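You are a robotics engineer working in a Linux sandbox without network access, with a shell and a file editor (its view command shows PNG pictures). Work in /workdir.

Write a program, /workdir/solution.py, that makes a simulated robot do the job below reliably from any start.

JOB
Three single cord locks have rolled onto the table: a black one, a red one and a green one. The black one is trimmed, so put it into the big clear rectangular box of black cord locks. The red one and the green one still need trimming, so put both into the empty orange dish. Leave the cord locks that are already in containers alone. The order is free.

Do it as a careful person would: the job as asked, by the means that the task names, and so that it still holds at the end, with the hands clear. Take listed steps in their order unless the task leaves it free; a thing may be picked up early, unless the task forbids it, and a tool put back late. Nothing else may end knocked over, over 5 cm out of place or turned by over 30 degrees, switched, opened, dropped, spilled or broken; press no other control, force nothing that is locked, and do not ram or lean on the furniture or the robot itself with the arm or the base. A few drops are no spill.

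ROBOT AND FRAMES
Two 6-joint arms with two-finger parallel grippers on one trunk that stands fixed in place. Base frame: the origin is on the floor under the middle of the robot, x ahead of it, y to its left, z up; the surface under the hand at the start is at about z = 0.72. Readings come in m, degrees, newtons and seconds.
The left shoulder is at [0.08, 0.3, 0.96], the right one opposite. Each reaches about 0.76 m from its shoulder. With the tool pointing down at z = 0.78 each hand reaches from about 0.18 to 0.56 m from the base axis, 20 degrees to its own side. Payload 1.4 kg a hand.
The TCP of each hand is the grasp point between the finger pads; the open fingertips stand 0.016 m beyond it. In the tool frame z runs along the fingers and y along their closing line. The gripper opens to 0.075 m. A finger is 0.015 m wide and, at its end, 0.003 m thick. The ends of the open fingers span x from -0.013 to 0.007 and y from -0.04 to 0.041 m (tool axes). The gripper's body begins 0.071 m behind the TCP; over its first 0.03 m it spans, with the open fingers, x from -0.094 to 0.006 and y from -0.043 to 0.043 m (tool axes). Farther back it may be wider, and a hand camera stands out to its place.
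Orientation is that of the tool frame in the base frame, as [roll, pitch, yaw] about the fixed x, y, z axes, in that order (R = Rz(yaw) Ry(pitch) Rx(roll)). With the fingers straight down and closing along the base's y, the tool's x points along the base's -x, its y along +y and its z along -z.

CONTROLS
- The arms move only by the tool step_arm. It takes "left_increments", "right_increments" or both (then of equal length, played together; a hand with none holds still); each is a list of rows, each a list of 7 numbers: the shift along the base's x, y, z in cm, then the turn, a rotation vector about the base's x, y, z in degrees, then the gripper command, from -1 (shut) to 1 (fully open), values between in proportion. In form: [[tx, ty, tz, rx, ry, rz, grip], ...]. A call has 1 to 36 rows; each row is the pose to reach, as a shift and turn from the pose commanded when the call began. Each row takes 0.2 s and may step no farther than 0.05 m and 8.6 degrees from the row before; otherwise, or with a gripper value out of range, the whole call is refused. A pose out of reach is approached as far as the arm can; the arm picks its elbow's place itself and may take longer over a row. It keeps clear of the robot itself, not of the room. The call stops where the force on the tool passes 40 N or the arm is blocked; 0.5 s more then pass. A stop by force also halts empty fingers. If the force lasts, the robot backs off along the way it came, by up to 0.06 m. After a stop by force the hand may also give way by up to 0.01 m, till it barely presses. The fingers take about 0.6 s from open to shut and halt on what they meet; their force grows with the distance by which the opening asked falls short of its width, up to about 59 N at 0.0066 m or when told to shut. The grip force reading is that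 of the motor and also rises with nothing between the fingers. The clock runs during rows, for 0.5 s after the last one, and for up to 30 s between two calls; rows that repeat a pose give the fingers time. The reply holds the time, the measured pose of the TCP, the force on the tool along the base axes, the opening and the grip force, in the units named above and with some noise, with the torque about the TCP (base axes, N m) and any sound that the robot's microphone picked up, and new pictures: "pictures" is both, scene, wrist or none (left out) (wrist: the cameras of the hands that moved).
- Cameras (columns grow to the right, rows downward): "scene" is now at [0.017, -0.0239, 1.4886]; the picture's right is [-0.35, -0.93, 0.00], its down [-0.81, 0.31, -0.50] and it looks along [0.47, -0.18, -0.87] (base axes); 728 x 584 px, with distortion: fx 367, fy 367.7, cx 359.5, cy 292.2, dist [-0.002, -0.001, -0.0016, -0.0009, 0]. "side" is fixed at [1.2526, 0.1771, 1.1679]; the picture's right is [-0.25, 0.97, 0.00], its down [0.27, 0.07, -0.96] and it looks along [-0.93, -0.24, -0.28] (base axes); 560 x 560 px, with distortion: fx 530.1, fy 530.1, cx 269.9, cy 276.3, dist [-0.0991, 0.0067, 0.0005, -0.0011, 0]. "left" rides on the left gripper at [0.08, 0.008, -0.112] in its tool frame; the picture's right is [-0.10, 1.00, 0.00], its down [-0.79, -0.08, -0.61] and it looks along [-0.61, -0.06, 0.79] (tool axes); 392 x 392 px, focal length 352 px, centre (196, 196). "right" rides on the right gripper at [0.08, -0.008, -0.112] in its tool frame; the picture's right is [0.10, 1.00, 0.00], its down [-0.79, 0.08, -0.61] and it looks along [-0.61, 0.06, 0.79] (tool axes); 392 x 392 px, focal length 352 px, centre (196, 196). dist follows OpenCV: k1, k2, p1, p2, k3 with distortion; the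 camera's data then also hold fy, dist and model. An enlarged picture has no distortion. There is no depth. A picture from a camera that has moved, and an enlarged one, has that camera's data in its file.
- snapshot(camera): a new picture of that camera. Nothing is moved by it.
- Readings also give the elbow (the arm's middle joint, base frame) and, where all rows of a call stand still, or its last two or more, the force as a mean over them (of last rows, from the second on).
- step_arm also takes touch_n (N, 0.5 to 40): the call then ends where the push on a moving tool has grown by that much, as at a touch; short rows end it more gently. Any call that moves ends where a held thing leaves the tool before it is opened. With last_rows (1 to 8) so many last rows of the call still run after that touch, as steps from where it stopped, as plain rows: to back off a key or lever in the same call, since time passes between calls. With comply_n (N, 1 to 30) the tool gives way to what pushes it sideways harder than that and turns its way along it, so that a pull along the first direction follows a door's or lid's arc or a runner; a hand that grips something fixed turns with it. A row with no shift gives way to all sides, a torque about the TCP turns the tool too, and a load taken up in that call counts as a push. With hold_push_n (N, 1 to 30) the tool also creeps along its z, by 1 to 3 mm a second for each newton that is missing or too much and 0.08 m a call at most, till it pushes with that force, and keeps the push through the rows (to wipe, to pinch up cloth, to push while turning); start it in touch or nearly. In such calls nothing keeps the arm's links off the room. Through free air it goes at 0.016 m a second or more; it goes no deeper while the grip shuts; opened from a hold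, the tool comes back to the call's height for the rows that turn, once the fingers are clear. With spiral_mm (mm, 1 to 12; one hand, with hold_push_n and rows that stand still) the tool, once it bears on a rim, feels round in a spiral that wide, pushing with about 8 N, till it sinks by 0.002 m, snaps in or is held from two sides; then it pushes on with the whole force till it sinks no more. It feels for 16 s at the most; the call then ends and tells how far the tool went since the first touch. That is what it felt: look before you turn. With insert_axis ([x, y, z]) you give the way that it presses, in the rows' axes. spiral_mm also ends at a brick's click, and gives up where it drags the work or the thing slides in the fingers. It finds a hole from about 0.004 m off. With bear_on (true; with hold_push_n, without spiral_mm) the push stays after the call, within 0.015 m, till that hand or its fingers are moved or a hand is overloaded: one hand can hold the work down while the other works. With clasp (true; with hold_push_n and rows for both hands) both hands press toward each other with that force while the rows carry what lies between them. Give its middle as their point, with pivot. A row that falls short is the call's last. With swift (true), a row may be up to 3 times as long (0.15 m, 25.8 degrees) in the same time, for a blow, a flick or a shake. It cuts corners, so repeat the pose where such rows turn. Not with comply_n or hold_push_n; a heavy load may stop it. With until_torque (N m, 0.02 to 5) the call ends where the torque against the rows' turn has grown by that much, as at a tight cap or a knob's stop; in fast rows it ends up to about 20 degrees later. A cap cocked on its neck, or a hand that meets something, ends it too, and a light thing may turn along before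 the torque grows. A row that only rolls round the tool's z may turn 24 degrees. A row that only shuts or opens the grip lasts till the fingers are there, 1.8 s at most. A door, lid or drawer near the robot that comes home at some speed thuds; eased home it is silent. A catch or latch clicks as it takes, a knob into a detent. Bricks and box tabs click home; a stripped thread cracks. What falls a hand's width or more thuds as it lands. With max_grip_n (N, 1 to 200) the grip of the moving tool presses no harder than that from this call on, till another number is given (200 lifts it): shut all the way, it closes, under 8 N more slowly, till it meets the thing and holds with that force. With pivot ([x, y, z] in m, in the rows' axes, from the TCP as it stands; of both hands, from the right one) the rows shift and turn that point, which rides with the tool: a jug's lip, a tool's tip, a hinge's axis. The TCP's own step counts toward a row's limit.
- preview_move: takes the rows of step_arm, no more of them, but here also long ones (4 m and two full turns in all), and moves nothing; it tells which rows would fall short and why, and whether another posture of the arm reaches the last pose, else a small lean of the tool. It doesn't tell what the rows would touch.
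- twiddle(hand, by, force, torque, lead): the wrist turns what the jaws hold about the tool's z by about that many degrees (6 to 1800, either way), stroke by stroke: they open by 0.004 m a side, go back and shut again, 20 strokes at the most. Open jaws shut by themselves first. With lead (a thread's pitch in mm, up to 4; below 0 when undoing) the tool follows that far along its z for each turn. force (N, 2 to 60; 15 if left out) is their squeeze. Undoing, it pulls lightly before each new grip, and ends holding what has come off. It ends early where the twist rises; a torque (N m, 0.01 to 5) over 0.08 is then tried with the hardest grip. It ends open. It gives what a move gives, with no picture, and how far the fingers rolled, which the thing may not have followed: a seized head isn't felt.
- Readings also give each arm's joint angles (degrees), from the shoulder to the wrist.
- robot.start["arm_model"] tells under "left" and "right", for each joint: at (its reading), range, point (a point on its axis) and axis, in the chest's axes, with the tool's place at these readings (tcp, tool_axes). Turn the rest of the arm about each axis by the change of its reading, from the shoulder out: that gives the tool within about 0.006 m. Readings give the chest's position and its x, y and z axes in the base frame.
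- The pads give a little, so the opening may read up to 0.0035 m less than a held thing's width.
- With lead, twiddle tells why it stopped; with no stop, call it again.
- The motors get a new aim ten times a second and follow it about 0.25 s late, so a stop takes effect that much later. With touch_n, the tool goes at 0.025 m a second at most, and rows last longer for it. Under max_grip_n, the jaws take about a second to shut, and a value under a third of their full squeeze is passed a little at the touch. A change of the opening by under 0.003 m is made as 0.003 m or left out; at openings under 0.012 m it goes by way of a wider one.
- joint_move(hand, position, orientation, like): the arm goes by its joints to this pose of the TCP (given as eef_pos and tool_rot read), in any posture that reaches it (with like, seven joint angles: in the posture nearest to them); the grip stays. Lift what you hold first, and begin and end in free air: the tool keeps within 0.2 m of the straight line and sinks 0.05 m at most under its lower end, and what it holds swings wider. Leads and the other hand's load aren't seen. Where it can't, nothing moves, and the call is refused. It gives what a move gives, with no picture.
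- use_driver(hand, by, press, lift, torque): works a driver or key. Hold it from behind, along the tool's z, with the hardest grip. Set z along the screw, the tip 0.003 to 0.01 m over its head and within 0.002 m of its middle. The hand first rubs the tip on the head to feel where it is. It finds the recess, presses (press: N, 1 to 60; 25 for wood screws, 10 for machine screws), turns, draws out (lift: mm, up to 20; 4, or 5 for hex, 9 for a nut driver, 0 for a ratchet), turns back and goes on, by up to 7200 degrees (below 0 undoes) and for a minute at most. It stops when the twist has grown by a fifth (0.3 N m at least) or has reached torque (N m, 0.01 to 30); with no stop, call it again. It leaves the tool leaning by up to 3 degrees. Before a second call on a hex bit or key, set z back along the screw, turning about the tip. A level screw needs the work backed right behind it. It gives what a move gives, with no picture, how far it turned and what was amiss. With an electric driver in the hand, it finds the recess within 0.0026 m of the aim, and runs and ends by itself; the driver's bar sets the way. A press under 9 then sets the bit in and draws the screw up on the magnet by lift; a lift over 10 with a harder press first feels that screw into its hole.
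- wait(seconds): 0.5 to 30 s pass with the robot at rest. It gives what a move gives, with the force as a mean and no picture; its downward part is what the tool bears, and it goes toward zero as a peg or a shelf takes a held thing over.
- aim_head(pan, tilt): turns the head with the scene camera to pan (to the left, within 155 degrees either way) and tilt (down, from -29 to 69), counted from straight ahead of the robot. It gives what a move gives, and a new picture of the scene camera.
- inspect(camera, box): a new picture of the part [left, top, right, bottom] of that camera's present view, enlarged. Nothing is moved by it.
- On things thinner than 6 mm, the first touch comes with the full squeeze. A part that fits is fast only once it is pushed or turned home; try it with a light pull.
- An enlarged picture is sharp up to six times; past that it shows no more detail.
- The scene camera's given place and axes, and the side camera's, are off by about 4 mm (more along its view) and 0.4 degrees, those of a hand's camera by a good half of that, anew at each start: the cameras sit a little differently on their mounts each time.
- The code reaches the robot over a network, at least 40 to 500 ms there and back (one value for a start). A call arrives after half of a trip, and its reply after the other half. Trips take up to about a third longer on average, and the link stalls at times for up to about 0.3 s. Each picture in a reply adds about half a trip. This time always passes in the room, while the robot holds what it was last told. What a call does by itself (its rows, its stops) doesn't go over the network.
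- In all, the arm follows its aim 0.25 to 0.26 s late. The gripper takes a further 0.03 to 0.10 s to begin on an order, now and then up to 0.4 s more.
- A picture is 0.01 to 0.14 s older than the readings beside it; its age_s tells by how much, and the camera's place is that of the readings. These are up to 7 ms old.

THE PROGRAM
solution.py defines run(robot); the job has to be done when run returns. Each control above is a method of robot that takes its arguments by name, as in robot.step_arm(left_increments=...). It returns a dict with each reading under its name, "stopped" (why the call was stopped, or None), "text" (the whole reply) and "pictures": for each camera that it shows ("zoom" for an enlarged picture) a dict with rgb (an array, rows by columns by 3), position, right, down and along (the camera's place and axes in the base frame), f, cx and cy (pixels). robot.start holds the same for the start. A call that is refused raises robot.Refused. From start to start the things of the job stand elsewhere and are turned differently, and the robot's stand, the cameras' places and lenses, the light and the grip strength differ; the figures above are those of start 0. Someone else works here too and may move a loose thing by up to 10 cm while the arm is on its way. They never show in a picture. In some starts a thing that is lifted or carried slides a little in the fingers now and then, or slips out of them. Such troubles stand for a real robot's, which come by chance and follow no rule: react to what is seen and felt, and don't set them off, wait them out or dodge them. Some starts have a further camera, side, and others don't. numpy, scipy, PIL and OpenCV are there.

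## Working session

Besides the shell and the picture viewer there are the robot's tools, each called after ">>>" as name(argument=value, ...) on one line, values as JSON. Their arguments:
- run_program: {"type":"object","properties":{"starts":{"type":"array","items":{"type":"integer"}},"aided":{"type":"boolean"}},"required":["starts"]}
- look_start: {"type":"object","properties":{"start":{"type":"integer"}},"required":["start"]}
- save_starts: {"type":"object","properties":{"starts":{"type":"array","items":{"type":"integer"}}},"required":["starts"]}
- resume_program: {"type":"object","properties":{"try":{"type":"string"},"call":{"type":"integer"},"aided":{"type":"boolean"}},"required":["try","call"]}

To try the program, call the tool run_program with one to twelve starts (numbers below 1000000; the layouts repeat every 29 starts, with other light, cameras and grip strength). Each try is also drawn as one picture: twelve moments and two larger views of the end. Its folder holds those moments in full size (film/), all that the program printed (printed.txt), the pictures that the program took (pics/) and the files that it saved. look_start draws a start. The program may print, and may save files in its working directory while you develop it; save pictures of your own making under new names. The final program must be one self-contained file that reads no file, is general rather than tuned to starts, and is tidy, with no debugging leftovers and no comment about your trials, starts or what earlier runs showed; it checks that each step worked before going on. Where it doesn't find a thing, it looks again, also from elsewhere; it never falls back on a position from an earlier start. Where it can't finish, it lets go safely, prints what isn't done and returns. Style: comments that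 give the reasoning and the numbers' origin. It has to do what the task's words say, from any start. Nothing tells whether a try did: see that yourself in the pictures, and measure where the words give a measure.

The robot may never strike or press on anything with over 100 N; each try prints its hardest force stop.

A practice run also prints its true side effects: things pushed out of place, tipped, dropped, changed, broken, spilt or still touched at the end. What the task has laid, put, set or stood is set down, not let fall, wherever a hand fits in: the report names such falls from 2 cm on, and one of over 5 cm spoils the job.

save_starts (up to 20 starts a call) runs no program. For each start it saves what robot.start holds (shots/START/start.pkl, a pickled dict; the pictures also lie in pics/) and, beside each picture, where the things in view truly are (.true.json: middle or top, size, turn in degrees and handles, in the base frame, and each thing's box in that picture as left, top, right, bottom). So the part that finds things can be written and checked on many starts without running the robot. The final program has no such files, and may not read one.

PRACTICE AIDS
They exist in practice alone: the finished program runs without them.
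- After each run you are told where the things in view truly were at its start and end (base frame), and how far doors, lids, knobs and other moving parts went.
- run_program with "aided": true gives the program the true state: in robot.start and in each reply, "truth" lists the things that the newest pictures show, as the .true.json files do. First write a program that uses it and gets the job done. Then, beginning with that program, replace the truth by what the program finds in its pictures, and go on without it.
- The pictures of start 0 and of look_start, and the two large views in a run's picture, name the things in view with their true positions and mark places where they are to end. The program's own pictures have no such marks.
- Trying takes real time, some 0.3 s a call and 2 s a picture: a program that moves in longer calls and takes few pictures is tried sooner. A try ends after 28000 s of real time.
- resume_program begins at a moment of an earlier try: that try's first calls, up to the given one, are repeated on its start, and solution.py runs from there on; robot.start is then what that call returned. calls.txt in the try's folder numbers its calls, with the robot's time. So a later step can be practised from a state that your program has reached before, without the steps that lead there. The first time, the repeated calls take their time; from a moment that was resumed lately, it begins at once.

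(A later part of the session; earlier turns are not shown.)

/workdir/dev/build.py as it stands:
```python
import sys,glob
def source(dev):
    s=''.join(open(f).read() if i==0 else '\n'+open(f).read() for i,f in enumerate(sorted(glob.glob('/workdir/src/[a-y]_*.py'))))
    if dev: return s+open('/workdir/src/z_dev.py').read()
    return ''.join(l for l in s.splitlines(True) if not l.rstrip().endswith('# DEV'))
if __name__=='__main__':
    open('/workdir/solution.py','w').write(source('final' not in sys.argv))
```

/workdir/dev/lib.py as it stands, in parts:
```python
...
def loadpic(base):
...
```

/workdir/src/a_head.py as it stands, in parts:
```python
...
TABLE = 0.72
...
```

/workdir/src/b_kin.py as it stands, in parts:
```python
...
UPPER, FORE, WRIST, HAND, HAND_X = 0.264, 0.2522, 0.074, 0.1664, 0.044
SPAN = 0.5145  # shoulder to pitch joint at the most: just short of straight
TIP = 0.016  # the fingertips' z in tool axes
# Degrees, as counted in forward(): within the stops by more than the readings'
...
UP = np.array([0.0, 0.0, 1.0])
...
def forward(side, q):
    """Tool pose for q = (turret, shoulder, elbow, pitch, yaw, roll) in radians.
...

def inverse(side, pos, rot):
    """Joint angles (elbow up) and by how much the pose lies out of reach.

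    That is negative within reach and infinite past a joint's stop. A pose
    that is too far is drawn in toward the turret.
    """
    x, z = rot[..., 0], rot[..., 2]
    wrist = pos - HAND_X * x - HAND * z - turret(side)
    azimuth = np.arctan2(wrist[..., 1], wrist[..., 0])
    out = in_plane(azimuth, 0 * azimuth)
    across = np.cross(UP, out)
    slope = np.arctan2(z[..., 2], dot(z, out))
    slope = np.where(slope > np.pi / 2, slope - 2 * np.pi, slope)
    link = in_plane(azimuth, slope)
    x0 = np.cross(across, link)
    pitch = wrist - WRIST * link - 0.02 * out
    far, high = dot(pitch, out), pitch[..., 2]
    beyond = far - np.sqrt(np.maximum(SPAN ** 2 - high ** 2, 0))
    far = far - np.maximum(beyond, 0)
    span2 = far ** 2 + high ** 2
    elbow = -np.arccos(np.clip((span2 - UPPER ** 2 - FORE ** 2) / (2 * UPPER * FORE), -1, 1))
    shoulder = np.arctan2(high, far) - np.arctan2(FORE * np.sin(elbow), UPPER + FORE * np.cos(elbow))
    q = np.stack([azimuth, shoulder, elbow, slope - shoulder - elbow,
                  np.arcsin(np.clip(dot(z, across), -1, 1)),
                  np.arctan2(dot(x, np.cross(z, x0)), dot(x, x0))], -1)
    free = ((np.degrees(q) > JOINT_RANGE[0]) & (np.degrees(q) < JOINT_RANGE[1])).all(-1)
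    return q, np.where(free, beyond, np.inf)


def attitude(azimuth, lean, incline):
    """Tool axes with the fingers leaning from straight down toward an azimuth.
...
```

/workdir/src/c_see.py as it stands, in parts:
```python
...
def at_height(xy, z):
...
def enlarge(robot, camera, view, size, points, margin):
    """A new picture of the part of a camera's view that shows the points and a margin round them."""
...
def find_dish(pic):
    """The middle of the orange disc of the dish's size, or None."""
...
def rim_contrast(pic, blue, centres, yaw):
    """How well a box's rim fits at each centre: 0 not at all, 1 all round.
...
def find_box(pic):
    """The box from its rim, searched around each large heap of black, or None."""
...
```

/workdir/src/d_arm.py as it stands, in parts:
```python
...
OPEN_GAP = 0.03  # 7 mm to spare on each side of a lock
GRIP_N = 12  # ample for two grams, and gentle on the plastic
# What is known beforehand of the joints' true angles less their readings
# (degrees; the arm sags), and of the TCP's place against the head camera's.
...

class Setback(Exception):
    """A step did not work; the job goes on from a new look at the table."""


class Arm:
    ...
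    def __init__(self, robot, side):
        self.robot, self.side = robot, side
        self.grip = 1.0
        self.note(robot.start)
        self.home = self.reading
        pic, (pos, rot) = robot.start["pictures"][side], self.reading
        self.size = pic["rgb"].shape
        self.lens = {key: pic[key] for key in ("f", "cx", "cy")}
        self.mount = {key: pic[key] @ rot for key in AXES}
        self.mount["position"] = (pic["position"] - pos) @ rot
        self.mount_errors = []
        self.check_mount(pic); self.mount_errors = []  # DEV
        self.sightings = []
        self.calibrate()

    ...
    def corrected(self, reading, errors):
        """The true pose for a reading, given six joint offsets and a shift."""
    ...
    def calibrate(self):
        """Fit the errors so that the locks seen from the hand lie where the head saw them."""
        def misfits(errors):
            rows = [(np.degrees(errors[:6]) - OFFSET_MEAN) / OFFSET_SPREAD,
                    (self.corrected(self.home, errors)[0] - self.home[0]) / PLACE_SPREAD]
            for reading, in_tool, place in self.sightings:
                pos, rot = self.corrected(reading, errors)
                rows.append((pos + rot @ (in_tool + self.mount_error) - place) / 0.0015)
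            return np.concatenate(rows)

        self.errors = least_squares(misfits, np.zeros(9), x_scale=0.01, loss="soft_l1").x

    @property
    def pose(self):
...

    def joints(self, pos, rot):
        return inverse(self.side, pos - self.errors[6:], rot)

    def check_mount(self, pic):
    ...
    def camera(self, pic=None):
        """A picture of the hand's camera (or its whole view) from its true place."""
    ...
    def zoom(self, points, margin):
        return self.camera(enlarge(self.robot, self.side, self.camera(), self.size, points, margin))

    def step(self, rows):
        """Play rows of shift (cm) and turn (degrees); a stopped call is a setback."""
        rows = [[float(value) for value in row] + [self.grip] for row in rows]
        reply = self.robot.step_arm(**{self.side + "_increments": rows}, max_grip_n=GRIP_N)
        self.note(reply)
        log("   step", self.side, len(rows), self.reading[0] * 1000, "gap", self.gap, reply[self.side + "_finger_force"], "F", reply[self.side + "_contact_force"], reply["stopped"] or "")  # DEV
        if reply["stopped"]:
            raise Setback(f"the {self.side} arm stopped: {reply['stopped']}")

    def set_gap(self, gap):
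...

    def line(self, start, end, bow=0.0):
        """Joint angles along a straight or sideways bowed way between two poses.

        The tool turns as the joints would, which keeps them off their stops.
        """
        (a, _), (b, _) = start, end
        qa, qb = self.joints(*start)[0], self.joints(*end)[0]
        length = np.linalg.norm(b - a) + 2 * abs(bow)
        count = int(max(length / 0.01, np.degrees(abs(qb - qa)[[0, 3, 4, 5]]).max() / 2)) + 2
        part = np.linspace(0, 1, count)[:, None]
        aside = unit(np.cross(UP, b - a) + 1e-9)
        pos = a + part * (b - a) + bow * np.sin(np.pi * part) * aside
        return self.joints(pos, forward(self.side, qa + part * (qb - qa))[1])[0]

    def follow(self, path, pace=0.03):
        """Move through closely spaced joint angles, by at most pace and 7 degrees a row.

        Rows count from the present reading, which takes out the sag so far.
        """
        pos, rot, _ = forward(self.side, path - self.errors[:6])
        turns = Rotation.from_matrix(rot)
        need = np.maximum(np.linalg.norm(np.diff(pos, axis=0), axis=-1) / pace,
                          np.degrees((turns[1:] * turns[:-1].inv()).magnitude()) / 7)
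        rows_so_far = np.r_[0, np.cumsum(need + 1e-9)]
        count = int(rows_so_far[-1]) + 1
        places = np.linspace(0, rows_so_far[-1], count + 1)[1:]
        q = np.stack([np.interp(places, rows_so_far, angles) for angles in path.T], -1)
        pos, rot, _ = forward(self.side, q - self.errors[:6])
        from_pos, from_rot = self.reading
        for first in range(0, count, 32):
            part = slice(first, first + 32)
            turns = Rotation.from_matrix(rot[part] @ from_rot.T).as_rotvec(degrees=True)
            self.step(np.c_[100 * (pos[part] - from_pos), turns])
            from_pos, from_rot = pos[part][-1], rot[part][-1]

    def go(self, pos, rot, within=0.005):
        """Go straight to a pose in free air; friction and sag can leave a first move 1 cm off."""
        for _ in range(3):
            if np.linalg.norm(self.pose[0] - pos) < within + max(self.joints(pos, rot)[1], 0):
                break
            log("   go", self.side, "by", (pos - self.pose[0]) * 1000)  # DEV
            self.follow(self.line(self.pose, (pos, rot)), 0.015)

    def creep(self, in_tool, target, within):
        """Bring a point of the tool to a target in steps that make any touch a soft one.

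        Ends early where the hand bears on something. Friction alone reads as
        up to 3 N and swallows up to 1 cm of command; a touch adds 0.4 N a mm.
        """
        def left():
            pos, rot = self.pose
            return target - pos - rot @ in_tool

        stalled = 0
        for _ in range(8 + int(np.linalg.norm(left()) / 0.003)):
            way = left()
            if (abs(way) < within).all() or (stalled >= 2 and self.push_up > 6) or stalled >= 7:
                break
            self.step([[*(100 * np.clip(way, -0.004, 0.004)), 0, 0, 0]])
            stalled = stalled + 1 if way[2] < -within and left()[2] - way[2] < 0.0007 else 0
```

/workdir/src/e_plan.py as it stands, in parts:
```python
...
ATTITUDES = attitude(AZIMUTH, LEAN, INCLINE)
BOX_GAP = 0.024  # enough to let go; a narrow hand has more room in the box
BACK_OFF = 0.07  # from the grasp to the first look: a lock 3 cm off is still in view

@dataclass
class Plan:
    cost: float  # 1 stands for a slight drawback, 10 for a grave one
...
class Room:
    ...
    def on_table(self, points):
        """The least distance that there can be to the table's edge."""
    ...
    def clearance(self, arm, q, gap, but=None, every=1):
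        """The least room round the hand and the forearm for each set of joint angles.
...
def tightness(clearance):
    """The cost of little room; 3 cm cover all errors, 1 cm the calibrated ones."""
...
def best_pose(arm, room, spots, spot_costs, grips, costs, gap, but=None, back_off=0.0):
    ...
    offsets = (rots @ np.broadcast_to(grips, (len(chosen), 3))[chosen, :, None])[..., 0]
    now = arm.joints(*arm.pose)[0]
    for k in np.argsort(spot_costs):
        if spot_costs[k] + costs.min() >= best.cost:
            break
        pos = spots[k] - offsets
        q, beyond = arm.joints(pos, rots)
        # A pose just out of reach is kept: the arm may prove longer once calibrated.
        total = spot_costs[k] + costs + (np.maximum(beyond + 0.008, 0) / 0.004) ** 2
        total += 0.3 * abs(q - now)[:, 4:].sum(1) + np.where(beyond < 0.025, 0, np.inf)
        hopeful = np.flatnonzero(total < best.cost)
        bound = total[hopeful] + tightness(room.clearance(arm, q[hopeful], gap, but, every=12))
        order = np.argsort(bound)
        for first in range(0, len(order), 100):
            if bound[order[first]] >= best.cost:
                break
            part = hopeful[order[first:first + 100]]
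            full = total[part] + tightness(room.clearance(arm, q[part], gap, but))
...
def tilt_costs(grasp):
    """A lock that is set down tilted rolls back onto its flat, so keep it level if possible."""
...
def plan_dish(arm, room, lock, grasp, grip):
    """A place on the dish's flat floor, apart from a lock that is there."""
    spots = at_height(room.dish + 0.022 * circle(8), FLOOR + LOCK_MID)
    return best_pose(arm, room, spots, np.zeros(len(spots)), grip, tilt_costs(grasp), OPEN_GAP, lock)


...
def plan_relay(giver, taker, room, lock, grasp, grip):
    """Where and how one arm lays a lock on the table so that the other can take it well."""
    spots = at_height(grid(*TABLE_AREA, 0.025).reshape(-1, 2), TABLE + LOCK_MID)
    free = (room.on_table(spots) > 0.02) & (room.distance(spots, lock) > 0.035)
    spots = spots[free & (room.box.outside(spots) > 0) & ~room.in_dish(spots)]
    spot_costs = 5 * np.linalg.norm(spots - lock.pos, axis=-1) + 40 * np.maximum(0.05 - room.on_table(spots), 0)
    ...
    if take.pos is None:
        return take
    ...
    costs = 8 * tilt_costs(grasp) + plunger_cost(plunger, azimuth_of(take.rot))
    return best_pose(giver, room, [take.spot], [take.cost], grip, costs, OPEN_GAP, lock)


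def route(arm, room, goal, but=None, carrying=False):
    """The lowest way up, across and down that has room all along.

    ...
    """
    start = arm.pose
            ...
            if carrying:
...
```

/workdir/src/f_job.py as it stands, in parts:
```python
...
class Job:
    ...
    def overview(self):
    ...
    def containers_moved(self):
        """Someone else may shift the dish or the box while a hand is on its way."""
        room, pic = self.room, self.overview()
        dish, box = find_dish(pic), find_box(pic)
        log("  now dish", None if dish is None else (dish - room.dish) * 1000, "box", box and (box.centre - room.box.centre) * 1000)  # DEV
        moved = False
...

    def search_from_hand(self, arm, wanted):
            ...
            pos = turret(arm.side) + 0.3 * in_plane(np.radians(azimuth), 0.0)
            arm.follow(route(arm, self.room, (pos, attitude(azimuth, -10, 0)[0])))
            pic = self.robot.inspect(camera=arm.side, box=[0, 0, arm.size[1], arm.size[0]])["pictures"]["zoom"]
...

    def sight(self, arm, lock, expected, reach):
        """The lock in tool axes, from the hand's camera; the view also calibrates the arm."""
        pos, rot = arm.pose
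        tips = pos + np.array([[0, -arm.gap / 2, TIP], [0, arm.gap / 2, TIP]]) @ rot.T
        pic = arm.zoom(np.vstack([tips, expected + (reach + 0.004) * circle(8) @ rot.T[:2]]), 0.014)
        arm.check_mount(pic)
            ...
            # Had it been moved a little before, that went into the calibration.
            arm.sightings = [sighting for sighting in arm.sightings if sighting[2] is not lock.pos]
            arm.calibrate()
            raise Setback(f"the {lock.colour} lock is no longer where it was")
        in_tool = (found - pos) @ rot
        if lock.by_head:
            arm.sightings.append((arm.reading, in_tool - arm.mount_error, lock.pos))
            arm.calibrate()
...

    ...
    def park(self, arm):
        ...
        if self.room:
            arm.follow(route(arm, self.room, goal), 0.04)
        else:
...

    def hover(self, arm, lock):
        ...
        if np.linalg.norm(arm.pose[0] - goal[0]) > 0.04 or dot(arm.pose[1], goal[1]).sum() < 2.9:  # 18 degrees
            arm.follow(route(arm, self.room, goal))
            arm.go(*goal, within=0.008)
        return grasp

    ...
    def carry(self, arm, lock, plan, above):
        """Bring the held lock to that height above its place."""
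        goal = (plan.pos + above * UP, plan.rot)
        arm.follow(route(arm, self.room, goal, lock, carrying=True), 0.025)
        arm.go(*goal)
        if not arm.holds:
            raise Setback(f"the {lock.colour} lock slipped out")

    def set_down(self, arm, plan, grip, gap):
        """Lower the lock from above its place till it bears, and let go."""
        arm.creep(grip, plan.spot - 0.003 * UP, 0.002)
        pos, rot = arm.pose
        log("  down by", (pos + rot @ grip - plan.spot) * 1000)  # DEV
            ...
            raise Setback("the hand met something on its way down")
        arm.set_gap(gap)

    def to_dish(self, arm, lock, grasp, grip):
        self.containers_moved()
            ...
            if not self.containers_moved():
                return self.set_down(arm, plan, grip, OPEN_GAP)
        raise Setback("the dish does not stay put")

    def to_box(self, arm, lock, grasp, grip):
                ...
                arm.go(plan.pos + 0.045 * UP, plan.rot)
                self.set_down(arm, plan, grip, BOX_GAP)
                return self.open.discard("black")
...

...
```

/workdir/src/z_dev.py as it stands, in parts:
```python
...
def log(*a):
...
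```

>>> resume_program(try="012_start5", call=132, aided=true)

```text
start 5: the program ran to its end; ended at 217 s after 3 calls; force stops 0; side effects: lock is still touched; picture: runs/014_start5/film.png
truly, at the start (base frame, m): cord lock middle [0.587, 0.103, 0.726], turned 122.0 degrees; storage box middle [0.693, -0.192, 0.788], turned -174.0 degrees; cord lock middle [0.571, 0.031, 0.726], turned 97.0 degrees; plastic dish middle [0.351, -0.039, 0.739], turned -138.0 degrees; cord lock middle [0.518, 0.092, 0.726], turned -45.0 degrees; kitchen scale tare button middle [0.509, -0.57, 0.739], slid to -0.0 (shut 0.0, open 0.002); kitchen scale middle [0.595, -0.515, 0.729], turned -90.0 degrees; red cord lock plunger middle [0.57, 0.038, 0.726], slid to -0.0 (shut 0.0, open 0.003); power lead middle [0.451, 0.361, 0.547]; record key middle [0.512, 0.367, 0.561], slid to -0.0 (shut 0.0, open 0.001); power bank plug middle [0.377, 0.406, 0.548], turned 136.0 degrees; recorder plug middle [0.543, 0.34, 0.55], turned 156.0 degrees; carrying loop middle [0.44, 0.4, 0.535]; recorder fan middle [0.54, 0.384, 0.553], turned to 0.0 degrees (shut 0.0, open 360.0); data recorder middle [0.548, 0.383, 0.54], turned 156.0 degrees; power bank middle [0.424, 0.471, 0.54], turned 136.0 degrees
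truly, at the end (base frame, m): cord lock middle [0.618, -0.195, 0.846], turned -115.0 degrees; storage box middle [0.695, -0.192, 0.788], turned -174.0 degrees; cord lock middle [0.571, 0.031, 0.726], turned 97.0 degrees; plastic dish middle [0.348, -0.044, 0.739], turned -137.0 degrees; cord lock middle [0.335, -0.037, 0.73], turned -61.0 degrees; black cord lock plunger middle [0.615, -0.202, 0.846], slid to -0.0 (shut 0.0, open 0.003); red cord lock plunger middle [0.57, 0.038, 0.726], slid to -0.0 (shut 0.0, open 0.003); kitchen scale middle [0.595, -0.515, 0.729], turned -90.0 degrees; metal scoop middle [0.825, -0.435, 0.741], turned -176.0 degrees; power bank plug middle [0.377, 0.406, 0.548], turned 136.0 degrees; power bank middle [0.424, 0.471, 0.54], turned 136.0 degrees; round tub middle [0.975, -0.185, 0.774], turned -180.0 degrees; power lead middle [0.451, 0.361, 0.547]; carrying loop middle [0.44, 0.4, 0.535]; record key middle [0.512, 0.367, 0.561], slid to -0.0 (shut 0.0, open 0.001); recorder fan middle [0.54, 0.384, 0.553], turned to 0.0 degrees (shut 0.0, open 360.0)
truly, parts that move: kitchen scale tare button slides from 0 (shut) to 2 (open) mm: -0 at the start, -0 to -0 on the way, -0 at the end; red cord lock plunger slides from 0 (shut) to 3 (open) mm: -0 at the start, -0 to -0 on the way, -0 at the end; record key slides from 0 (shut) to 1 (open) mm: -0 at the start, -0 to -0 on the way, -0 at the end; recorder fan turns from 0 (shut) to 360 (open) degrees: 0 at the start, 0 to 0 on the way, 0 at the end; black cord lock plunger slides from 0 (shut) to 3 (open) mm: -0 at the start, -0 to -0 on the way, -0 at the end
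[0.6662, -0.1864, 0.8503] [15.0, 66.4, 0.0, 37.1, 49.2, 91.4, -76.7] stopped in row 8 (right hand): the arm was blocked (hand on something outside); the commanded pose is now the measured one
[0.6644, -0.185, 0.8759] [15.1, 56.1, 0.0, 53.5, 36.9, 91.4, -76.6] stopped in row 1 (right hand): the arm was blocked (hand on something outside); the commanded pose is now the measured one
[0.6428, -0.1876, 0.858] [15.5, 52.0, 0.0, 64.7, 31.3, 91.5, -76.5] stopped in row 1 (right hand): the arm was blocked (hand on something outside); the commanded pose is now the measured one
[0.6229, -0.1899, 0.8524] [15.8, 47.8, 0.0, 73.3, 27.7, 91.6, -76.3] None
time: 217.3
left_eef_pos: [0.3529, 0.4686, 0.9052]
left_tool_rot: [175.7, 2.5, -153.2]
left_contact_force: [-0.2, -0.4, -0.2]
left_wrist_torque: [0.03, 0.03, 0.02]
left_finger_gap: 0.0304
left_finger_force: 0.0
left_joint angles: [-27.7, 23.4, 0.0, 93.0, 61.0, 94.3, -0.9]
left_elbow: [0.1709, 0.3581
```

```bash
cd /workdir && ls runs/014_start5 runs/014_start5/film runs/012_start5/film; ls runs/012_start5/pics | grep png | sed -n 38,56p | tr '\n' ' '; awk '/ box cost 5.6/{f=1} f{print; if(++k>4) exit}' runs/012_start5/out.txt | cut -c1-190; sed -n 126,136p runs/012_start5/calls.txt
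```

```text
runs/012_start5/film:
00_0s.png
01_29s.png
02_52s.png
03_101s.png
04_129s.png
05_172s.png
06_220s.png
07_279s.png
08_351s.png
09_423s.png
10_460s.png
11_493s.png

runs/014_start5:
calls.txt
film
film.png
printed.txt
solution.py

runs/014_start5/film:
00_0s.png
01_16s.png
02_35s.png
03_46s.png
04_65s.png
05_85s.png
06_101s.png
07_121s.png
08_136s.png
09_159s.png
10_197s.png
11_217s.png
146_zoom.png 152_zoom.png 155_zoom.png 179_zoom.png 180_zoom.png 182_zoom.png 183_zoom.png 186_zoom.png 187_zoom.png 190_zoom.png 191_zoom.png 192_zoom.png 193_zoom.png 197_zoom.png 198_zoom.png 201_zoom.png 202_zoom.png 203_zoom.png 204_zoom.png  box cost 5.6 spot [ 688.9 -163.6  742.4] az 75 lean 30 incl -28 beyond -9.7 clear 9.5 q [ 12.0  11.0 -24.0 -39.0  15.0 -66.0]
   step right 19 [ 679.4 -172.4  892.8] gap 0.0145 10.4 F [-3.5, -0.9, 0.8] 
   go right by [13.2  4.1 -2.6]
   step right 1 [ 681.4 -171.2  871.7] gap 0.0145 10.1 F [7.6, 1.7, -1.2] 
   go right by [11.1  2.9 19.0]
126 197.8 s step_arm
127 199.3 s step_arm
128 200.6 s step_arm
129 200.7 s inspect
130 207.7 s step_arm
131 207.8 s inspect
132 213.7 s step_arm
133 216.2 s step_arm
134 220.1 s step_arm
135 222.3 s step_arm
136 223.6 s step_arm
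```

View /workdir/runs/014_start5/film.png

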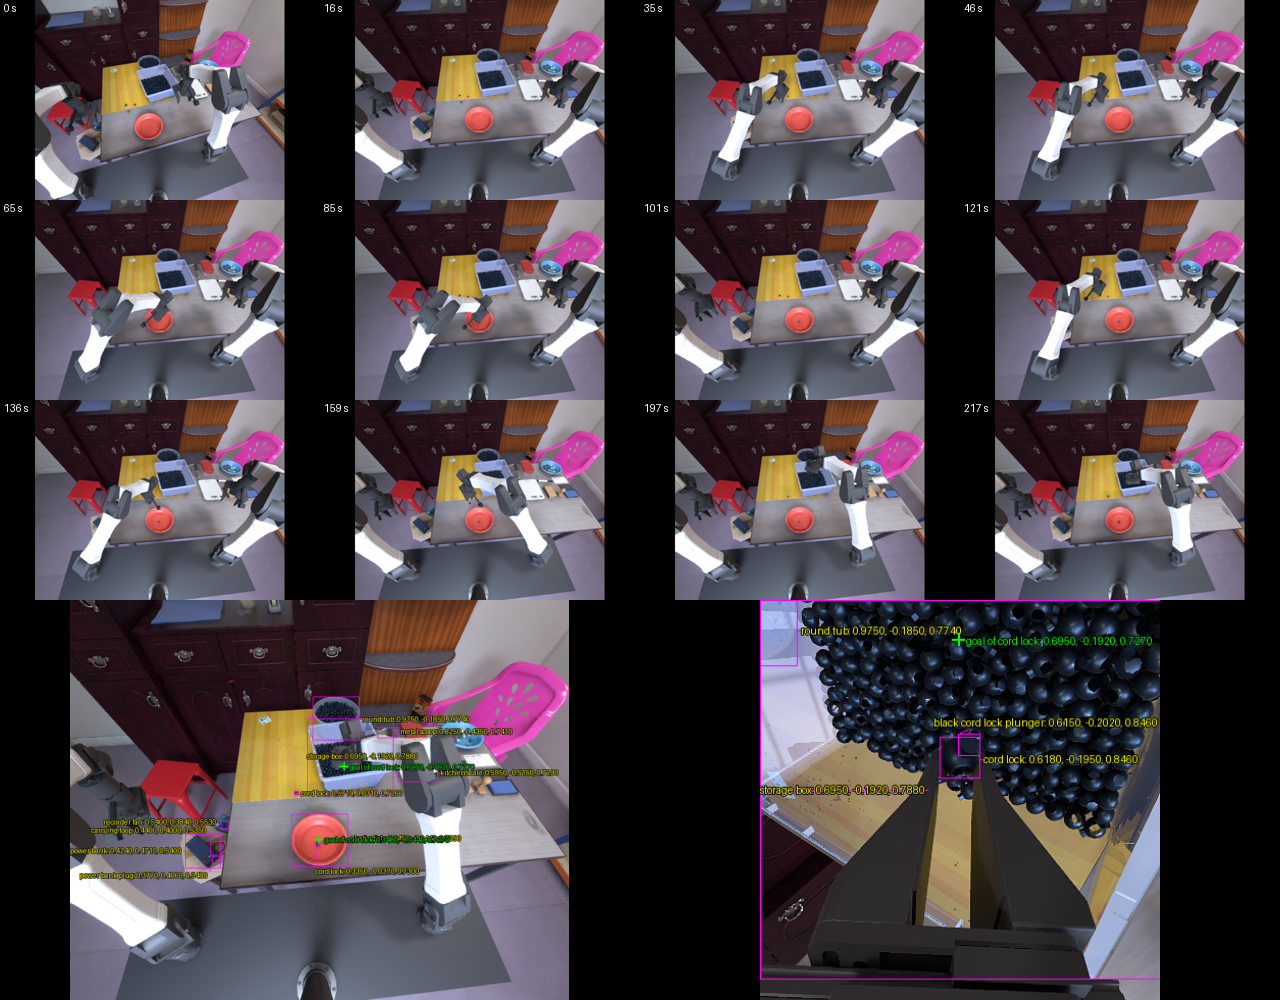

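```bash
cd /workdir && cat > solution.py <<'E'
import sys
def run(robot):
    sys.stdout=open('out.txt','w')
    def sh(o): print(o['time'],o['right_eef_pos'],o['right_tool_rot'],o['right_joint angles'],o['right_contact_force'],o['stopped'] or '',flush=True)
    for _ in range(3): sh(robot.wait(seconds=.5))
    for k in range(11):
        o=robot.step_arm(right_increments=[[.05,0,-.5,0,0,0,-1],[.1,0,-1,0,0,0,-1]]); sh(o)
        if o['stopped']: break
    for _ in range(3): sh(robot.wait(seconds=.5))
    robot.snapshot(camera='scene'); robot.snapshot(camera='right')
    try: robot.snapshot(camera='side')
    except Exception as e: print(e)
E
```

```text
(no output)
```

>>> resume_program(try="012_start5", call=131, aided=true)

```text
start 5: the program ran to its end; ended at 227 s after 20 calls; force stops 0; side effects: lock is still touched; picture: runs/015_start5/film.png
truly, at the start (base frame, m): cord lock middle [0.587, 0.103, 0.726], turned 122.0 degrees; storage box middle [0.693, -0.192, 0.788], turned -174.0 degrees; cord lock middle [0.571, 0.031, 0.726], turned 97.0 degrees; plastic dish middle [0.351, -0.039, 0.739], turned -138.0 degrees; cord lock middle [0.518, 0.092, 0.726], turned -45.0 degrees; kitchen scale tare button middle [0.509, -0.57, 0.739], slid to -0.0 (shut 0.0, open 0.002); kitchen scale middle [0.595, -0.515, 0.729], turned -90.0 degrees; red cord lock plunger middle [0.57, 0.038, 0.726], slid to -0.0 (shut 0.0, open 0.003); power lead middle [0.451, 0.361, 0.547]; record key middle [0.512, 0.367, 0.561], slid to -0.0 (shut 0.0, open 0.001); power bank plug middle [0.377, 0.406, 0.548], turned 136.0 degrees; recorder plug middle [0.543, 0.34, 0.55], turned 156.0 degrees; carrying loop middle [0.44, 0.4, 0.535]; recorder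 fan middle [0.54, 0.384, 0.553], turned to 0.0 degrees (shut 0.0, open 360.0); data recorder middle [0.548, 0.383, 0.54], turned 156.0 degrees; power bank middle [0.424, 0.471, 0.54], turned 136.0 degrees
truly, at the end (base frame, m): cord lock middle [0.668, -0.186, 0.795], turned -114.0 degrees; storage box middle [0.693, -0.192, 0.788], turned -174.0 degrees; cord lock middle [0.571, 0.031, 0.726], turned 97.0 degrees; plastic dish middle [0.348, -0.044, 0.739], turned -137.0 degrees; cord lock middle [0.335, -0.037, 0.73], turned -61.0 degrees; black cord lock plunger middle [0.665, -0.193, 0.796], slid to -0.0 (shut 0.0, open 0.003); red cord lock plunger middle [0.57, 0.038, 0.726], slid to -0.0 (shut 0.0, open 0.003); metal scoop middle [0.825, -0.435, 0.741], turned -176.0 degrees; round tub middle [0.975, -0.185, 0.774], turned -180.0 degrees; power bank key middle [0.369, 0.444, 0.561], slid to -0.0 (shut 0.0, open 0.001); kitchen scale middle [0.595, -0.515, 0.729], turned -90.0 degrees; power bank plug middle [0.377, 0.406, 0.548], turned 136.0 degrees; power bank middle [0.424, 0.471, 0.54], turned 136.0 degrees; power lead middle [0.451, 0.361, 0.547]; carrying loop middle [0.44, 0.4, 0.535]; record key middle [0.512, 0.367, 0.561], slid to -0.0 (shut 0.0, open 0.001)
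truly, parts that move: kitchen scale tare button slides from 0 (shut) to 2 (open) mm: -0 at the start, -0 to -0 on the way, -0 at the end; red cord lock plunger slides from 0 (shut) to 3 (open) mm: -0 at the start, -0 to -0 on the way, -0 at the end; record key slides from 0 (shut) to 1 (open) mm: -0 at the start, -0 to -0 on the way, -0 at the end; recorder fan turns from 0 (shut) to 360 (open) degrees: 0 at the start, 0 to 0 on the way, 0 at the end; power bank key slides from 0 (shut) to 1 (open) mm: -0 at the start, -0 to -0 on the way, -0 at the end; black cord lock plunger slides from 0 (shut) to 3 (open) mm: -0 at the start, -0 to -0 on the way, -0 at the end
```

```bash
cd /workdir && cat runs/015_start5/out.txt | cut -c1-220; ls runs/015_start5/pics;  awk '/ box cost 5.6/{f=1} f{print; if(++k>9) exit}' runs/012_start5/out.txt | cut -c1-120
```

```text
209.1 [0.6611, -0.1839, 0.8912] [-154.5, 7.0, -86.9] [14.6, 70.4, 0.0, 18.7, 64.4, 88.7, -76.6] [4.4, 1.0, -1.6] 
210.2 [0.661, -0.1838, 0.8912] [-154.5, 7.0, -86.9] [14.6, 70.4, 0.0, 18.8, 64.4, 88.7, -76.6] [3.0, 0.7, -0.5] 
211.3 [0.661, -0.1838, 0.8912] [-154.5, 7.0, -86.9] [14.6, 70.4, 0.0, 18.8, 64.4, 88.7, -76.6] [5.2, 1.2, -0.6] 
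212.4 [0.6647, -0.1828, 0.8967] [-152.5, 7.4, -86.6] [14.6, 65.9, 0.0, 27.4, 58.3, 88.7, -76.6] [-3.1, -1.5, -0.6] 
213.5 [0.6646, -0.1826, 0.8829] [-152.9, 7.3, -86.6] [14.6, 65.3, 0.0, 31.5, 55.2, 88.8, -76.7] [-11.3, -2.9, -1.7] 
214.5 [0.6584, -0.1847, 0.865] [-155.1, 6.9, -86.9] [14.6, 65.7, 0.0, 34.0, 54.5, 88.7, -76.7] [-10.5, -2.7, -1.9] 
215.6 [0.6611, -0.1844, 0.8595] [-154.4, 7.0, -86.9] [14.5, 65.6, 0.0, 35.7, 52.2, 88.7, -76.7] [-11.2, -2.1, -0.9] 
216.7 [0.6644, -0.1829, 0.8569] [-153.5, 7.1, -86.7] [14.6, 65.7, 0.0, 36.5, 50.5, 88.8, -76.7] [-5.3, -2.4, 0.1] 
217.7 [0.6658, -0.1826, 0.8466] [-153.5, 7.1, -86.7] [14.6, 66.4, 0.0, 37.4, 48.9, 88.8, -76.7] [-4.7, -1.3, 0.3] 
218.8 [0.6677, -0.1827, 0.8361] [-153.5, 7.1, -86.7] [14.6, 67.3, 0.0, 38.1, 47.3, 88.8, -76.7] [-10.2, -3.7, 1.2] 
219.9 [0.6684, -0.1828, 0.8257] [-153.7, 7.1, -86.7] [14.5, 68.4, 0.0, 38.1, 46.3, 88.8, -76.8] [-1.8, -1.0, 1.6] 
220.9 [0.6708, -0.1824, 0.818] [-153.3, 7.1, -86.6] [14.5, 69.0, 0.0, 38.8, 44.6, 88.8, -76.9] [-0.2, -0.5, 2.7] 
222.0 [0.6713, -0.182, 0.8071] [-153.3, 7.1, -86.6] [14.5, 69.8, 0.0, 39.9, 42.8, 88.8, -76.9] [1.5, 0.4, 1.7] 
223.0 [0.6717, -0.1826, 0.7962] [-153.6, 7.0, -86.6] [14.5, 71.2, 0.0, 39.4, 42.2, 88.8, -76.9] [4.3, 1.8, 1.1] 
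224.2 [0.6721, -0.1823, 0.7962] [-153.5, 7.0, -86.6] [14.5, 71.2, 0.0, 39.5, 42.1, 88.8, -76.9] [-1.7, -0.4, 2.1] 
225.3 [0.6721, -0.1823, 0.7961] [-153.5, 7.0, -86.6] [14.5, 71.2, 0.0, 39.5, 42.1, 88.8, -76.9] [-1.4, 0.1, 0.3] 
226.5 [0.6721, -0.1823, 0.796] [-153.5, 7.0, -86.6] [14.5, 71.2, 0.0, 39.5, 42.1, 88.8, -76.9] [-1.0, -0.6, 1.8] 
157_zoom.json
157_zoom.png
176_scene.json
176_scene.png
177_right.json
177_right.png
178_side.json
178_side.png
 box cost 5.6 spot [ 688.9 -163.6  742.4] az 75 lean 30 incl -28 beyond -9.7 clear 9.5 q [ 12.0  11.0 -24.0 -39.0  15.0 
   step right 19 [ 679.4 -172.4  892.8] gap 0.0145 10.4 F [-3.5, -0.9, 0.8] 
   go right by [13.2  4.1 -2.6]
   step right 1 [ 681.4 -171.2  871.7] gap 0.0145 10.1 F [7.6, 1.7, -1.2] 
   go right by [11.1  2.9 19.0]
   step right 2 [ 690.7 -168.5  909.3] gap 0.0145 9.9 F [-9.4, -2.3, -1.2] 
   go right by [  2.3   0.3 -19.8]
   step right 2 [ 679.6 -171.5  875.6] gap 0.0145 10.5 F [5.6, 1.5, -1.7] 
  now dish [0.0 0.0] box [-18.0 -12.0]
 box cost 1.2 spot [ 669.3 -177.7  730.4] az 90 lean 10 incl -28 beyond -6.9 clear 20.0 q [ 15.0   9.0 -21.0 -49.0   3.0
```

```bash
cd /workdir && cat > solution.py <<'E'
import sys
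def run(robot):
    s=robot.start
    open('out.txt','w').write(str(s['stopped'])+'\n'+s['text'])
E
```

```text
(no output)
```

>>> resume_program(try="012_start5", call=133, aided=true)

```text
start 5: the program ran to its end; ended at 216 s after 0 calls; force stops 0; side effects: lock is still touched; picture: runs/016_start5/film.png
truly, at the start (base frame, m): cord lock middle [0.587, 0.103, 0.726], turned 122.0 degrees; storage box middle [0.693, -0.192, 0.788], turned -174.0 degrees; cord lock middle [0.571, 0.031, 0.726], turned 97.0 degrees; plastic dish middle [0.351, -0.039, 0.739], turned -138.0 degrees; cord lock middle [0.518, 0.092, 0.726], turned -45.0 degrees; kitchen scale tare button middle [0.509, -0.57, 0.739], slid to -0.0 (shut 0.0, open 0.002); kitchen scale middle [0.595, -0.515, 0.729], turned -90.0 degrees; red cord lock plunger middle [0.57, 0.038, 0.726], slid to -0.0 (shut 0.0, open 0.003); power lead middle [0.451, 0.361, 0.547]; record key middle [0.512, 0.367, 0.561], slid to -0.0 (shut 0.0, open 0.001); power bank plug middle [0.377, 0.406, 0.548], turned 136.0 degrees; recorder plug middle [0.543, 0.34, 0.55], turned 156.0 degrees; carrying loop middle [0.44, 0.4, 0.535]; recorder fan middle [0.54, 0.384, 0.553], turned to 0.0 degrees (shut 0.0, open 360.0); data recorder middle [0.548, 0.383, 0.54], turned 156.0 degrees; power bank middle [0.424, 0.471, 0.54], turned 136.0 degrees
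truly, at the end (base frame, m): cord lock middle [0.581, -0.09, 0.914], turned -139.0 degrees; storage box middle [0.695, -0.192, 0.788], turned -174.0 degrees; cord lock middle [0.571, 0.031, 0.726], turned 97.0 degrees; plastic dish middle [0.348, -0.044, 0.739], turned -137.0 degrees; cord lock middle [0.335, -0.037, 0.73], turned -61.0 degrees; black cord lock plunger middle [0.576, -0.094, 0.914], slid to -0.0 (shut 0.0, open 0.003); red cord lock plunger middle [0.57, 0.038, 0.726], slid to -0.0 (shut 0.0, open 0.003); power bank key middle [0.369, 0.444, 0.561], slid to -0.0 (shut 0.0, open 0.001); power bank plug middle [0.377, 0.406, 0.548], turned 136.0 degrees; power bank middle [0.424, 0.471, 0.54], turned 136.0 degrees; power lead middle [0.451, 0.361, 0.547]; carrying loop middle [0.44, 0.4, 0.535]; record key middle [0.512, 0.367, 0.561], slid to -0.0 (shut 0.0, open 0.001); recorder fan middle [0.54, 0.384, 0.553], turned to 0.0 degrees (shut 0.0, open 360.0); data recorder middle [0.548, 0.383, 0.54], turned 156.0 degrees; recorder plug middle [0.543, 0.34, 0.55], turned 156.0 degrees
truly, parts that move: kitchen scale tare button slides from 0 (shut) to 2 (open) mm: -0 at the start, -0 to -0 on the way, -0 at the end; red cord lock plunger slides from 0 (shut) to 3 (open) mm: -0 at the start, -0 to -0 on the way, -0 at the end; record key slides from 0 (shut) to 1 (open) mm: -0 at the start, -0 to -0 on the way, -0 at the end; recorder fan turns from 0 (shut) to 360 (open) degrees: 0 at the start, 0 to 0 on the way, 0 at the end; black cord lock plunger slides from 0 (shut) to 3 (open) mm: -0 at the start, -0 to -0 on the way, -0 at the end; power bank key slides from 0 (shut) to 1 (open) mm: -0 at the start, -0 to -0 on the way, -0 at the end
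```

```bash
cd /workdir && cat runs/016_start5/out.txt | grep -v "^left" | cut -c1-400; sed -n 130,134p runs/012_start5/calls.txt
```

```text
None
time: 216.2
right_eef_pos: [0.5869, -0.0905, 0.9133]
right_tool_rot: [-162.7, 17.0, -115.8]
right_contact_force: [4.4, 2.2, -1.4]
right_wrist_torque: [0.01, 0.03, 0.07]
right_finger_gap: 0.0145
right_finger_force: 9.8
right_joint angles: [25.3, 67.3, 0.0, 17.2, 71.7, 93.2, -37.0]
right_elbow: [0.298, -0.1872, 1.062]
right hand out of reach, approached as far as the arm can: row 8 (row 8: the arm can't take that pose from this posture; short by 0.012 m and 3.0 degrees)
right joints allow a turn about the tool's z of: [0.0, 0.0]
chest position: [-0.0001, 0.0001, 0.9601]
chest axes: [[1.0, 0.0, 0.0], [0.0, 1.0, 0.0], [0.0, 0.0, 1.0]]
head pan, tilt: [-5.0, 56.9]
stops so far: 1
130 207.7 s step_arm
131 207.8 s inspect
132 213.7 s step_arm
133 216.2 s step_arm
134 220.1 s step_arm
```

```bash
cd /workdir && python3 - <<'E'
s=open('src/b_kin.py').read()
s=s.replace('def inverse(side, pos, rot):','def inverse(side, pos, rot, span=SPAN):').replace("np.maximum(SPAN ** 2 - high","np.maximum(span ** 2 - high")
s=s.replace('''SPAN = 0.5145  # shoulder to pitch joint at the most: just short of straight
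''','''# Shoulder to pitch joint at the most: just short of straight, and on the way,
# where the sag must not push a command out of reach nor the elbow snap through.
SPAN, EASY_SPAN = 0.5145, 0.502
''')
open('src/b_kin.py','w').write(s)

s=open('src/d_arm.py').read()
a=s.index('# What is known beforehand'); b=s.index('class Setback')
s=s[:a]+'''# How far the joints' true angles may lie from their readings (together 2 to 6
# degrees at the hand), and the TCP from where the head camera would place it.
OFFSET_SPREAD = np.radians([0.8, 1.0, 1.5, 2.8, 2.0, 2.0])
PLACE_SPREAD = np.array([0.008, 0.008, 0.004])
ROW_TURNS = np.radians([4, 3.5, 5, 7, 7, 7])  # of each joint in a row; faster, the soft arm swings


'''+s[b:]
a=s.index('        def misfits'); b=s.index('        self.errors = least')
s=s[:a]+'''        def misfits(errors):
            rows = [errors[:6] / OFFSET_SPREAD, (self.corrected(self.home, errors)[0] - self.home[0]) / PLACE_SPREAD]
            for lock, views in self.sightings.items():
                poses = [self.corrected(reading, errors) for reading, _ in views]
                places = np.array([pos + rot @ (seen + self.mount_error) for (pos, rot), (_, seen) in zip(poses, views)])
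                # The hand's views agree with each other better than with the head's.
                rows += [(places - places.mean(0)).ravel() / 0.0006, (places.mean(0) - lock.pos) / 0.002]
            return np.concatenate(rows)

'''+s[b:]
s=s.replace("self.sightings = []","self.sightings = {}  # for each lock, pairs of a reading and its place in tool axes")
s=s.replace('''    def joints(self, pos, rot):
        return inverse(self.side, pos - self.errors[6:], rot)
''','''    def joints(self, pos, rot, span=SPAN):
        return inverse(self.side, pos - self.errors[6:], rot, span)

    def at_ease(self, pos, rot):
        """The pose, drawn in if it would all but straighten the elbow."""
        return forward(self.side, self.joints(pos, rot, EASY_SPAN)[0])[0] + self.errors[6:], rot
''')
s=s.replace('''        return self.camera(enlarge(self.robot, self.side, self.camera(), self.size, points, margin))
''','''        """An enlarged picture; its data also tell where the arm has come to rest."""
        pic = enlarge(self.robot, self.side, self.camera(), self.size, points, margin)
        rot = sum(np.outer(pic[key], self.mount[key]) for key in AXES)
        self.reading = (pic["position"] - rot @ self.mount["position"], Rotation.from_matrix(rot).as_matrix())
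        return self.camera(pic)
''')
s=s.replace('def line(self, start, end, bow=0.0):','def line(self, start, end, bow=0.0, span=SPAN):').replace("forward(self.side, qa + part * (qb - qa))[1])[0]","forward(self.side, qa + part * (qb - qa))[1], span)[0]")
a=s.index('    def follow'); b=s.index('    def creep')
s=s[:a]+'''    def follow(self, path, pace=0.03):
        """Move through closely spaced joint angles, at most pace a row, easing in and out.

        Rows count from the present reading, which takes out the sag so far.
        """
        pos, rot, _ = forward(self.side, path - self.errors[:6])
        turns = Rotation.from_matrix(rot)
        need = np.max([np.linalg.norm(np.diff(pos, axis=0), axis=-1) / pace,
                       np.degrees((turns[1:] * turns[:-1].inv()).magnitude()) / 7,
                       (abs(np.diff(path, axis=0)) / ROW_TURNS).max(1)], 0)
        rows_so_far = np.r_[0, np.cumsum(need + 1e-9)]
        strides = np.convolve(np.ones(int(rows_so_far[-1]) + 1), np.ones(3))
        places = rows_so_far[-1] * np.cumsum(strides) / strides.sum()
        q = np.stack([np.interp(places, rows_so_far, angles) for angles in path.T], -1)
        pos, rot, _ = forward(self.side, q - self.errors[:6])
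        for first in range(0, len(q), 36):
            part = slice(first, first + 36)
            turns = Rotation.from_matrix(rot[part] @ self.reading[1].T).as_rotvec(degrees=True)
            self.step(np.c_[100 * (pos[part] - self.reading[0]), turns])
            # A row out of reach ends a call without counting as a stop.
            if np.linalg.norm(self.reading[0] - pos[part][-1]) > 0.03:
                raise Setback(f"the {self.side} arm did not get where it was sent")

    def go(self, pos, rot, within=0.005):
        """Go straight to a near pose in free air; friction and sag can leave a first move 1 cm off."""
        for _ in range(3):
            if np.linalg.norm(self.pose[0] - pos) < within + max(self.joints(pos, rot)[1], 0):
                break
            log("   go", self.side, "by", (pos - self.pose[0]) * 1000)  # DEV
            self.follow(self.line(self.pose, (pos, rot)), 0.012)

'''+s[b:]
s=s.replace('''"F", reply[self.side + "_contact_force"], reply["stopped"] or "")''','''"F", reply[self.side + "_contact_force"], "el", reply[self.side + "_joint angles"][3], reply["stopped"] or "", *["SHORT " + str(v)[:90] for k, v in reply.items() if "out of reach" in k])''')
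open('src/d_arm.py','w').write(s)

s=open('src/a_head.py').read()
s=s.replace("@dataclass\nclass Lock","@dataclass(eq=False)\nclass Lock")
open('src/a_head.py','w').write(s)

s=open('src/e_plan.py').read()
a=s.index('def route')
s=s[:a]+'''def travel(arm, room, goal, but=None, carrying=False):
    """Go up, across and down, by the lowest way that has room all along.

    A lock that slips should have a short fall, and onto the table.
    """
    start = arm.pose
    best, best_cost = None, np.inf
    for height in np.arange(min(max(start[0][2], goal[0][2], TABLE + 0.07), TABLE + 0.25), TABLE + 0.26, 0.015):
        up, over = (arm.at_ease(at_height(pos, height), rot) for pos, rot in (start, goal))
        for bow in np.linalg.norm(up[0] - over[0]) * np.array([0, -0.15, 0.15, -0.3, 0.3]):
            across = arm.line(up, over, bow, EASY_SPAN)
            cost = 10 * height + 3 * abs(bow)
            cost += 20 * min(tightness(room.clearance(arm, across, arm.gap, but).min()), 50)
            if carrying:
                cost += 50 * max(-room.on_table(forward(arm.side, across)[0] + arm.errors[6:]).min(), 0)
            if cost < best_cost:
                best, best_cost = (up, across, over), cost
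    up, across, over = best
    log("  travel", arm.side, "height", up[0][2] * 1000, "clear", 1000 * room.clearance(arm, across, arm.gap, but).min())  # DEV
    if best_cost > 200:
        raise Setback(f"no clear way for the {arm.side} arm")
    arm.go(*up, within=0.008)
    arm.follow(across, 0.025 if carrying else 0.035)
    arm.go(*over, within=0.012)
    arm.go(*goal, within=0.008)
'''
s=s.replace('''        total = spot_costs[k] + costs + (np.maximum(beyond + 0.008, 0) / 0.004) ** 2
''','''        total = spot_costs[k] + costs + (np.maximum(beyond + 0.008, 0) / 0.004) ** 2 + np.clip(20 * beyond + 0.6, 0, 0.5)
''')
open('src/e_plan.py','w').write(s)

s=open('src/f_job.py').read()
s=s.replace("arm.follow(route(arm, self.room, (pos, attitude(azimuth, -10, 0)[0])))","travel(arm, self.room, (pos, attitude(azimuth, -10, 0)[0]))")
s=s.replace("arm.follow(route(arm, self.room, goal), 0.04)","travel(arm, self.room, goal)")
s=s.replace('''            arm.follow(route(arm, self.room, goal))
            arm.go(*goal, within=0.008)
''','''            travel(arm, self.room, goal)
''')
s=s.replace('''        goal = (plan.pos + above * UP, plan.rot)
        arm.follow(route(arm, self.room, goal, lock, carrying=True), 0.025)
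        arm.go(*goal)
''','''        travel(arm, self.room, arm.at_ease(plan.pos + above * UP, plan.rot), lock, carrying=True)
''')
s=s.replace('''            arm.sightings = [sighting for sighting in arm.sightings if sighting[2] is not lock.pos]
''','''            arm.sightings.pop(lock, None)
''').replace("arm.sightings.append((arm.reading, in_tool - arm.mount_error, lock.pos))","arm.sightings.setdefault(lock, []).append((arm.reading, in_tool - arm.mount_error))")
s=s.replace('''        in_tool = (found - pos) @ rot
''','''        pos, rot = arm.pose
        in_tool = (found - pos) @ rot
''')
s=s.replace('''        arm.creep(grip, plan.spot - 0.003 * UP, 0.002)
''','''        arm.creep(grip, plan.spot - 0.001 * UP, 0.002)
''').replace('''        arm.set_gap(gap)

    def to_dish''','''        if arm.push_up > 4:  # fingers that open under load would drag the dish along
            arm.step([[0, 0, 0.5, 0, 0, 0]])
        arm.set_gap(RELEASE_GAP)

    def to_dish''').replace("def set_down(self, arm, plan, grip, gap)","def set_down(self, arm, plan, grip)").replace("grip, OPEN_GAP)","grip)").replace("plan, grip, BOX_GAP)","plan, grip)").replace("BOX_GAP","RELEASE_GAP")
s=s.replace('''        room, pic = self.room, self.overview()
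        dish, box = find_dish(pic), find_box(pic)
''','''        room, pic = self.room, self.overview()
        dish, box = find_dish(pic), find_box(pic, room.box)
''')
open('src/f_job.py','w').write(s)
s=open('src/e_plan.py').read()
s=s.replace("BOX_GAP = 0.024  # enough to let go; a narrow hand has more room in the box","RELEASE_GAP = 0.024  # enough to let go; a narrow hand has more room").replace("BOX_GAP","RELEASE_GAP").replace("tilt_costs(grasp), OPEN_GAP","tilt_costs(grasp), RELEASE_GAP").replace("grip, costs, OPEN_GAP, lock)","grip, costs, RELEASE_GAP, lock)")
open('src/e_plan.py','w').write(s)
for f in ('dev/t_plan.py',):
    s=open(f).read().replace('BOX_GAP','RELEASE_GAP'); open(f,'w').write(s)
E
cat > dev/t_box.py <<'E'
import sys,glob
sys.path.insert(0,'/workdir/dev')
from build import source
from lib import loadpic
exec(source(True))
def score(pic,box):
    blue = np.log(cv2.GaussianBlur(pic["rgb"][..., 2].astype(np.float32), (0, 0), 1.0) + 20)
    return rim_contrast(pic,blue,box.centre[None],np.arctan2(*box.axes[0,::-1]))[0][0]
first=None
for f in sorted(glob.glob(sys.argv[1]+'/pics/*zoom.png'))[:int(sys.argv[2])]:
    p=loadpic(f[:-4])
    if p['position'][2]<1.3 or p['f']>1200: continue
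    b=find_box(p); first=first or b
    print(f[-12:-9],round(p['f']),b and (b.centre-first.centre)*1000,b and round(score(p,b),2),round(score(p,first),2))
E
python3 dev/t_box.py runs/012_start5 44
```

```text
004 499 [0.0 0.0] 0.95 0.95
016 499 [0.0 0.0] 0.96 0.96
054 499 [1.0 0.0] 0.96 0.96
058 499 [1.0 0.0] 0.96 0.96
079 499 [0.0 0.0] 0.95 0.95
089 499 [0.0 0.0] 0.96 0.96
103 499 [0.0 0.0] 0.96 0.96
118 499 [0.0 0.0] 0.95 0.95
130 499 [17.0 12.0] 0.62 0.52
146 499 [ 9.0 15.0] 0.75 0.68
152 499 [-1.0  0.0] 0.78 0.76
155 499 [0.0 0.0] 0.77 0.76
179 499 [124.0  79.0] 0.51 0.05
187 499 [ 46.0 195.0] 0.49 0.05
190 499 [124.0  78.0] 0.54 0.04
```

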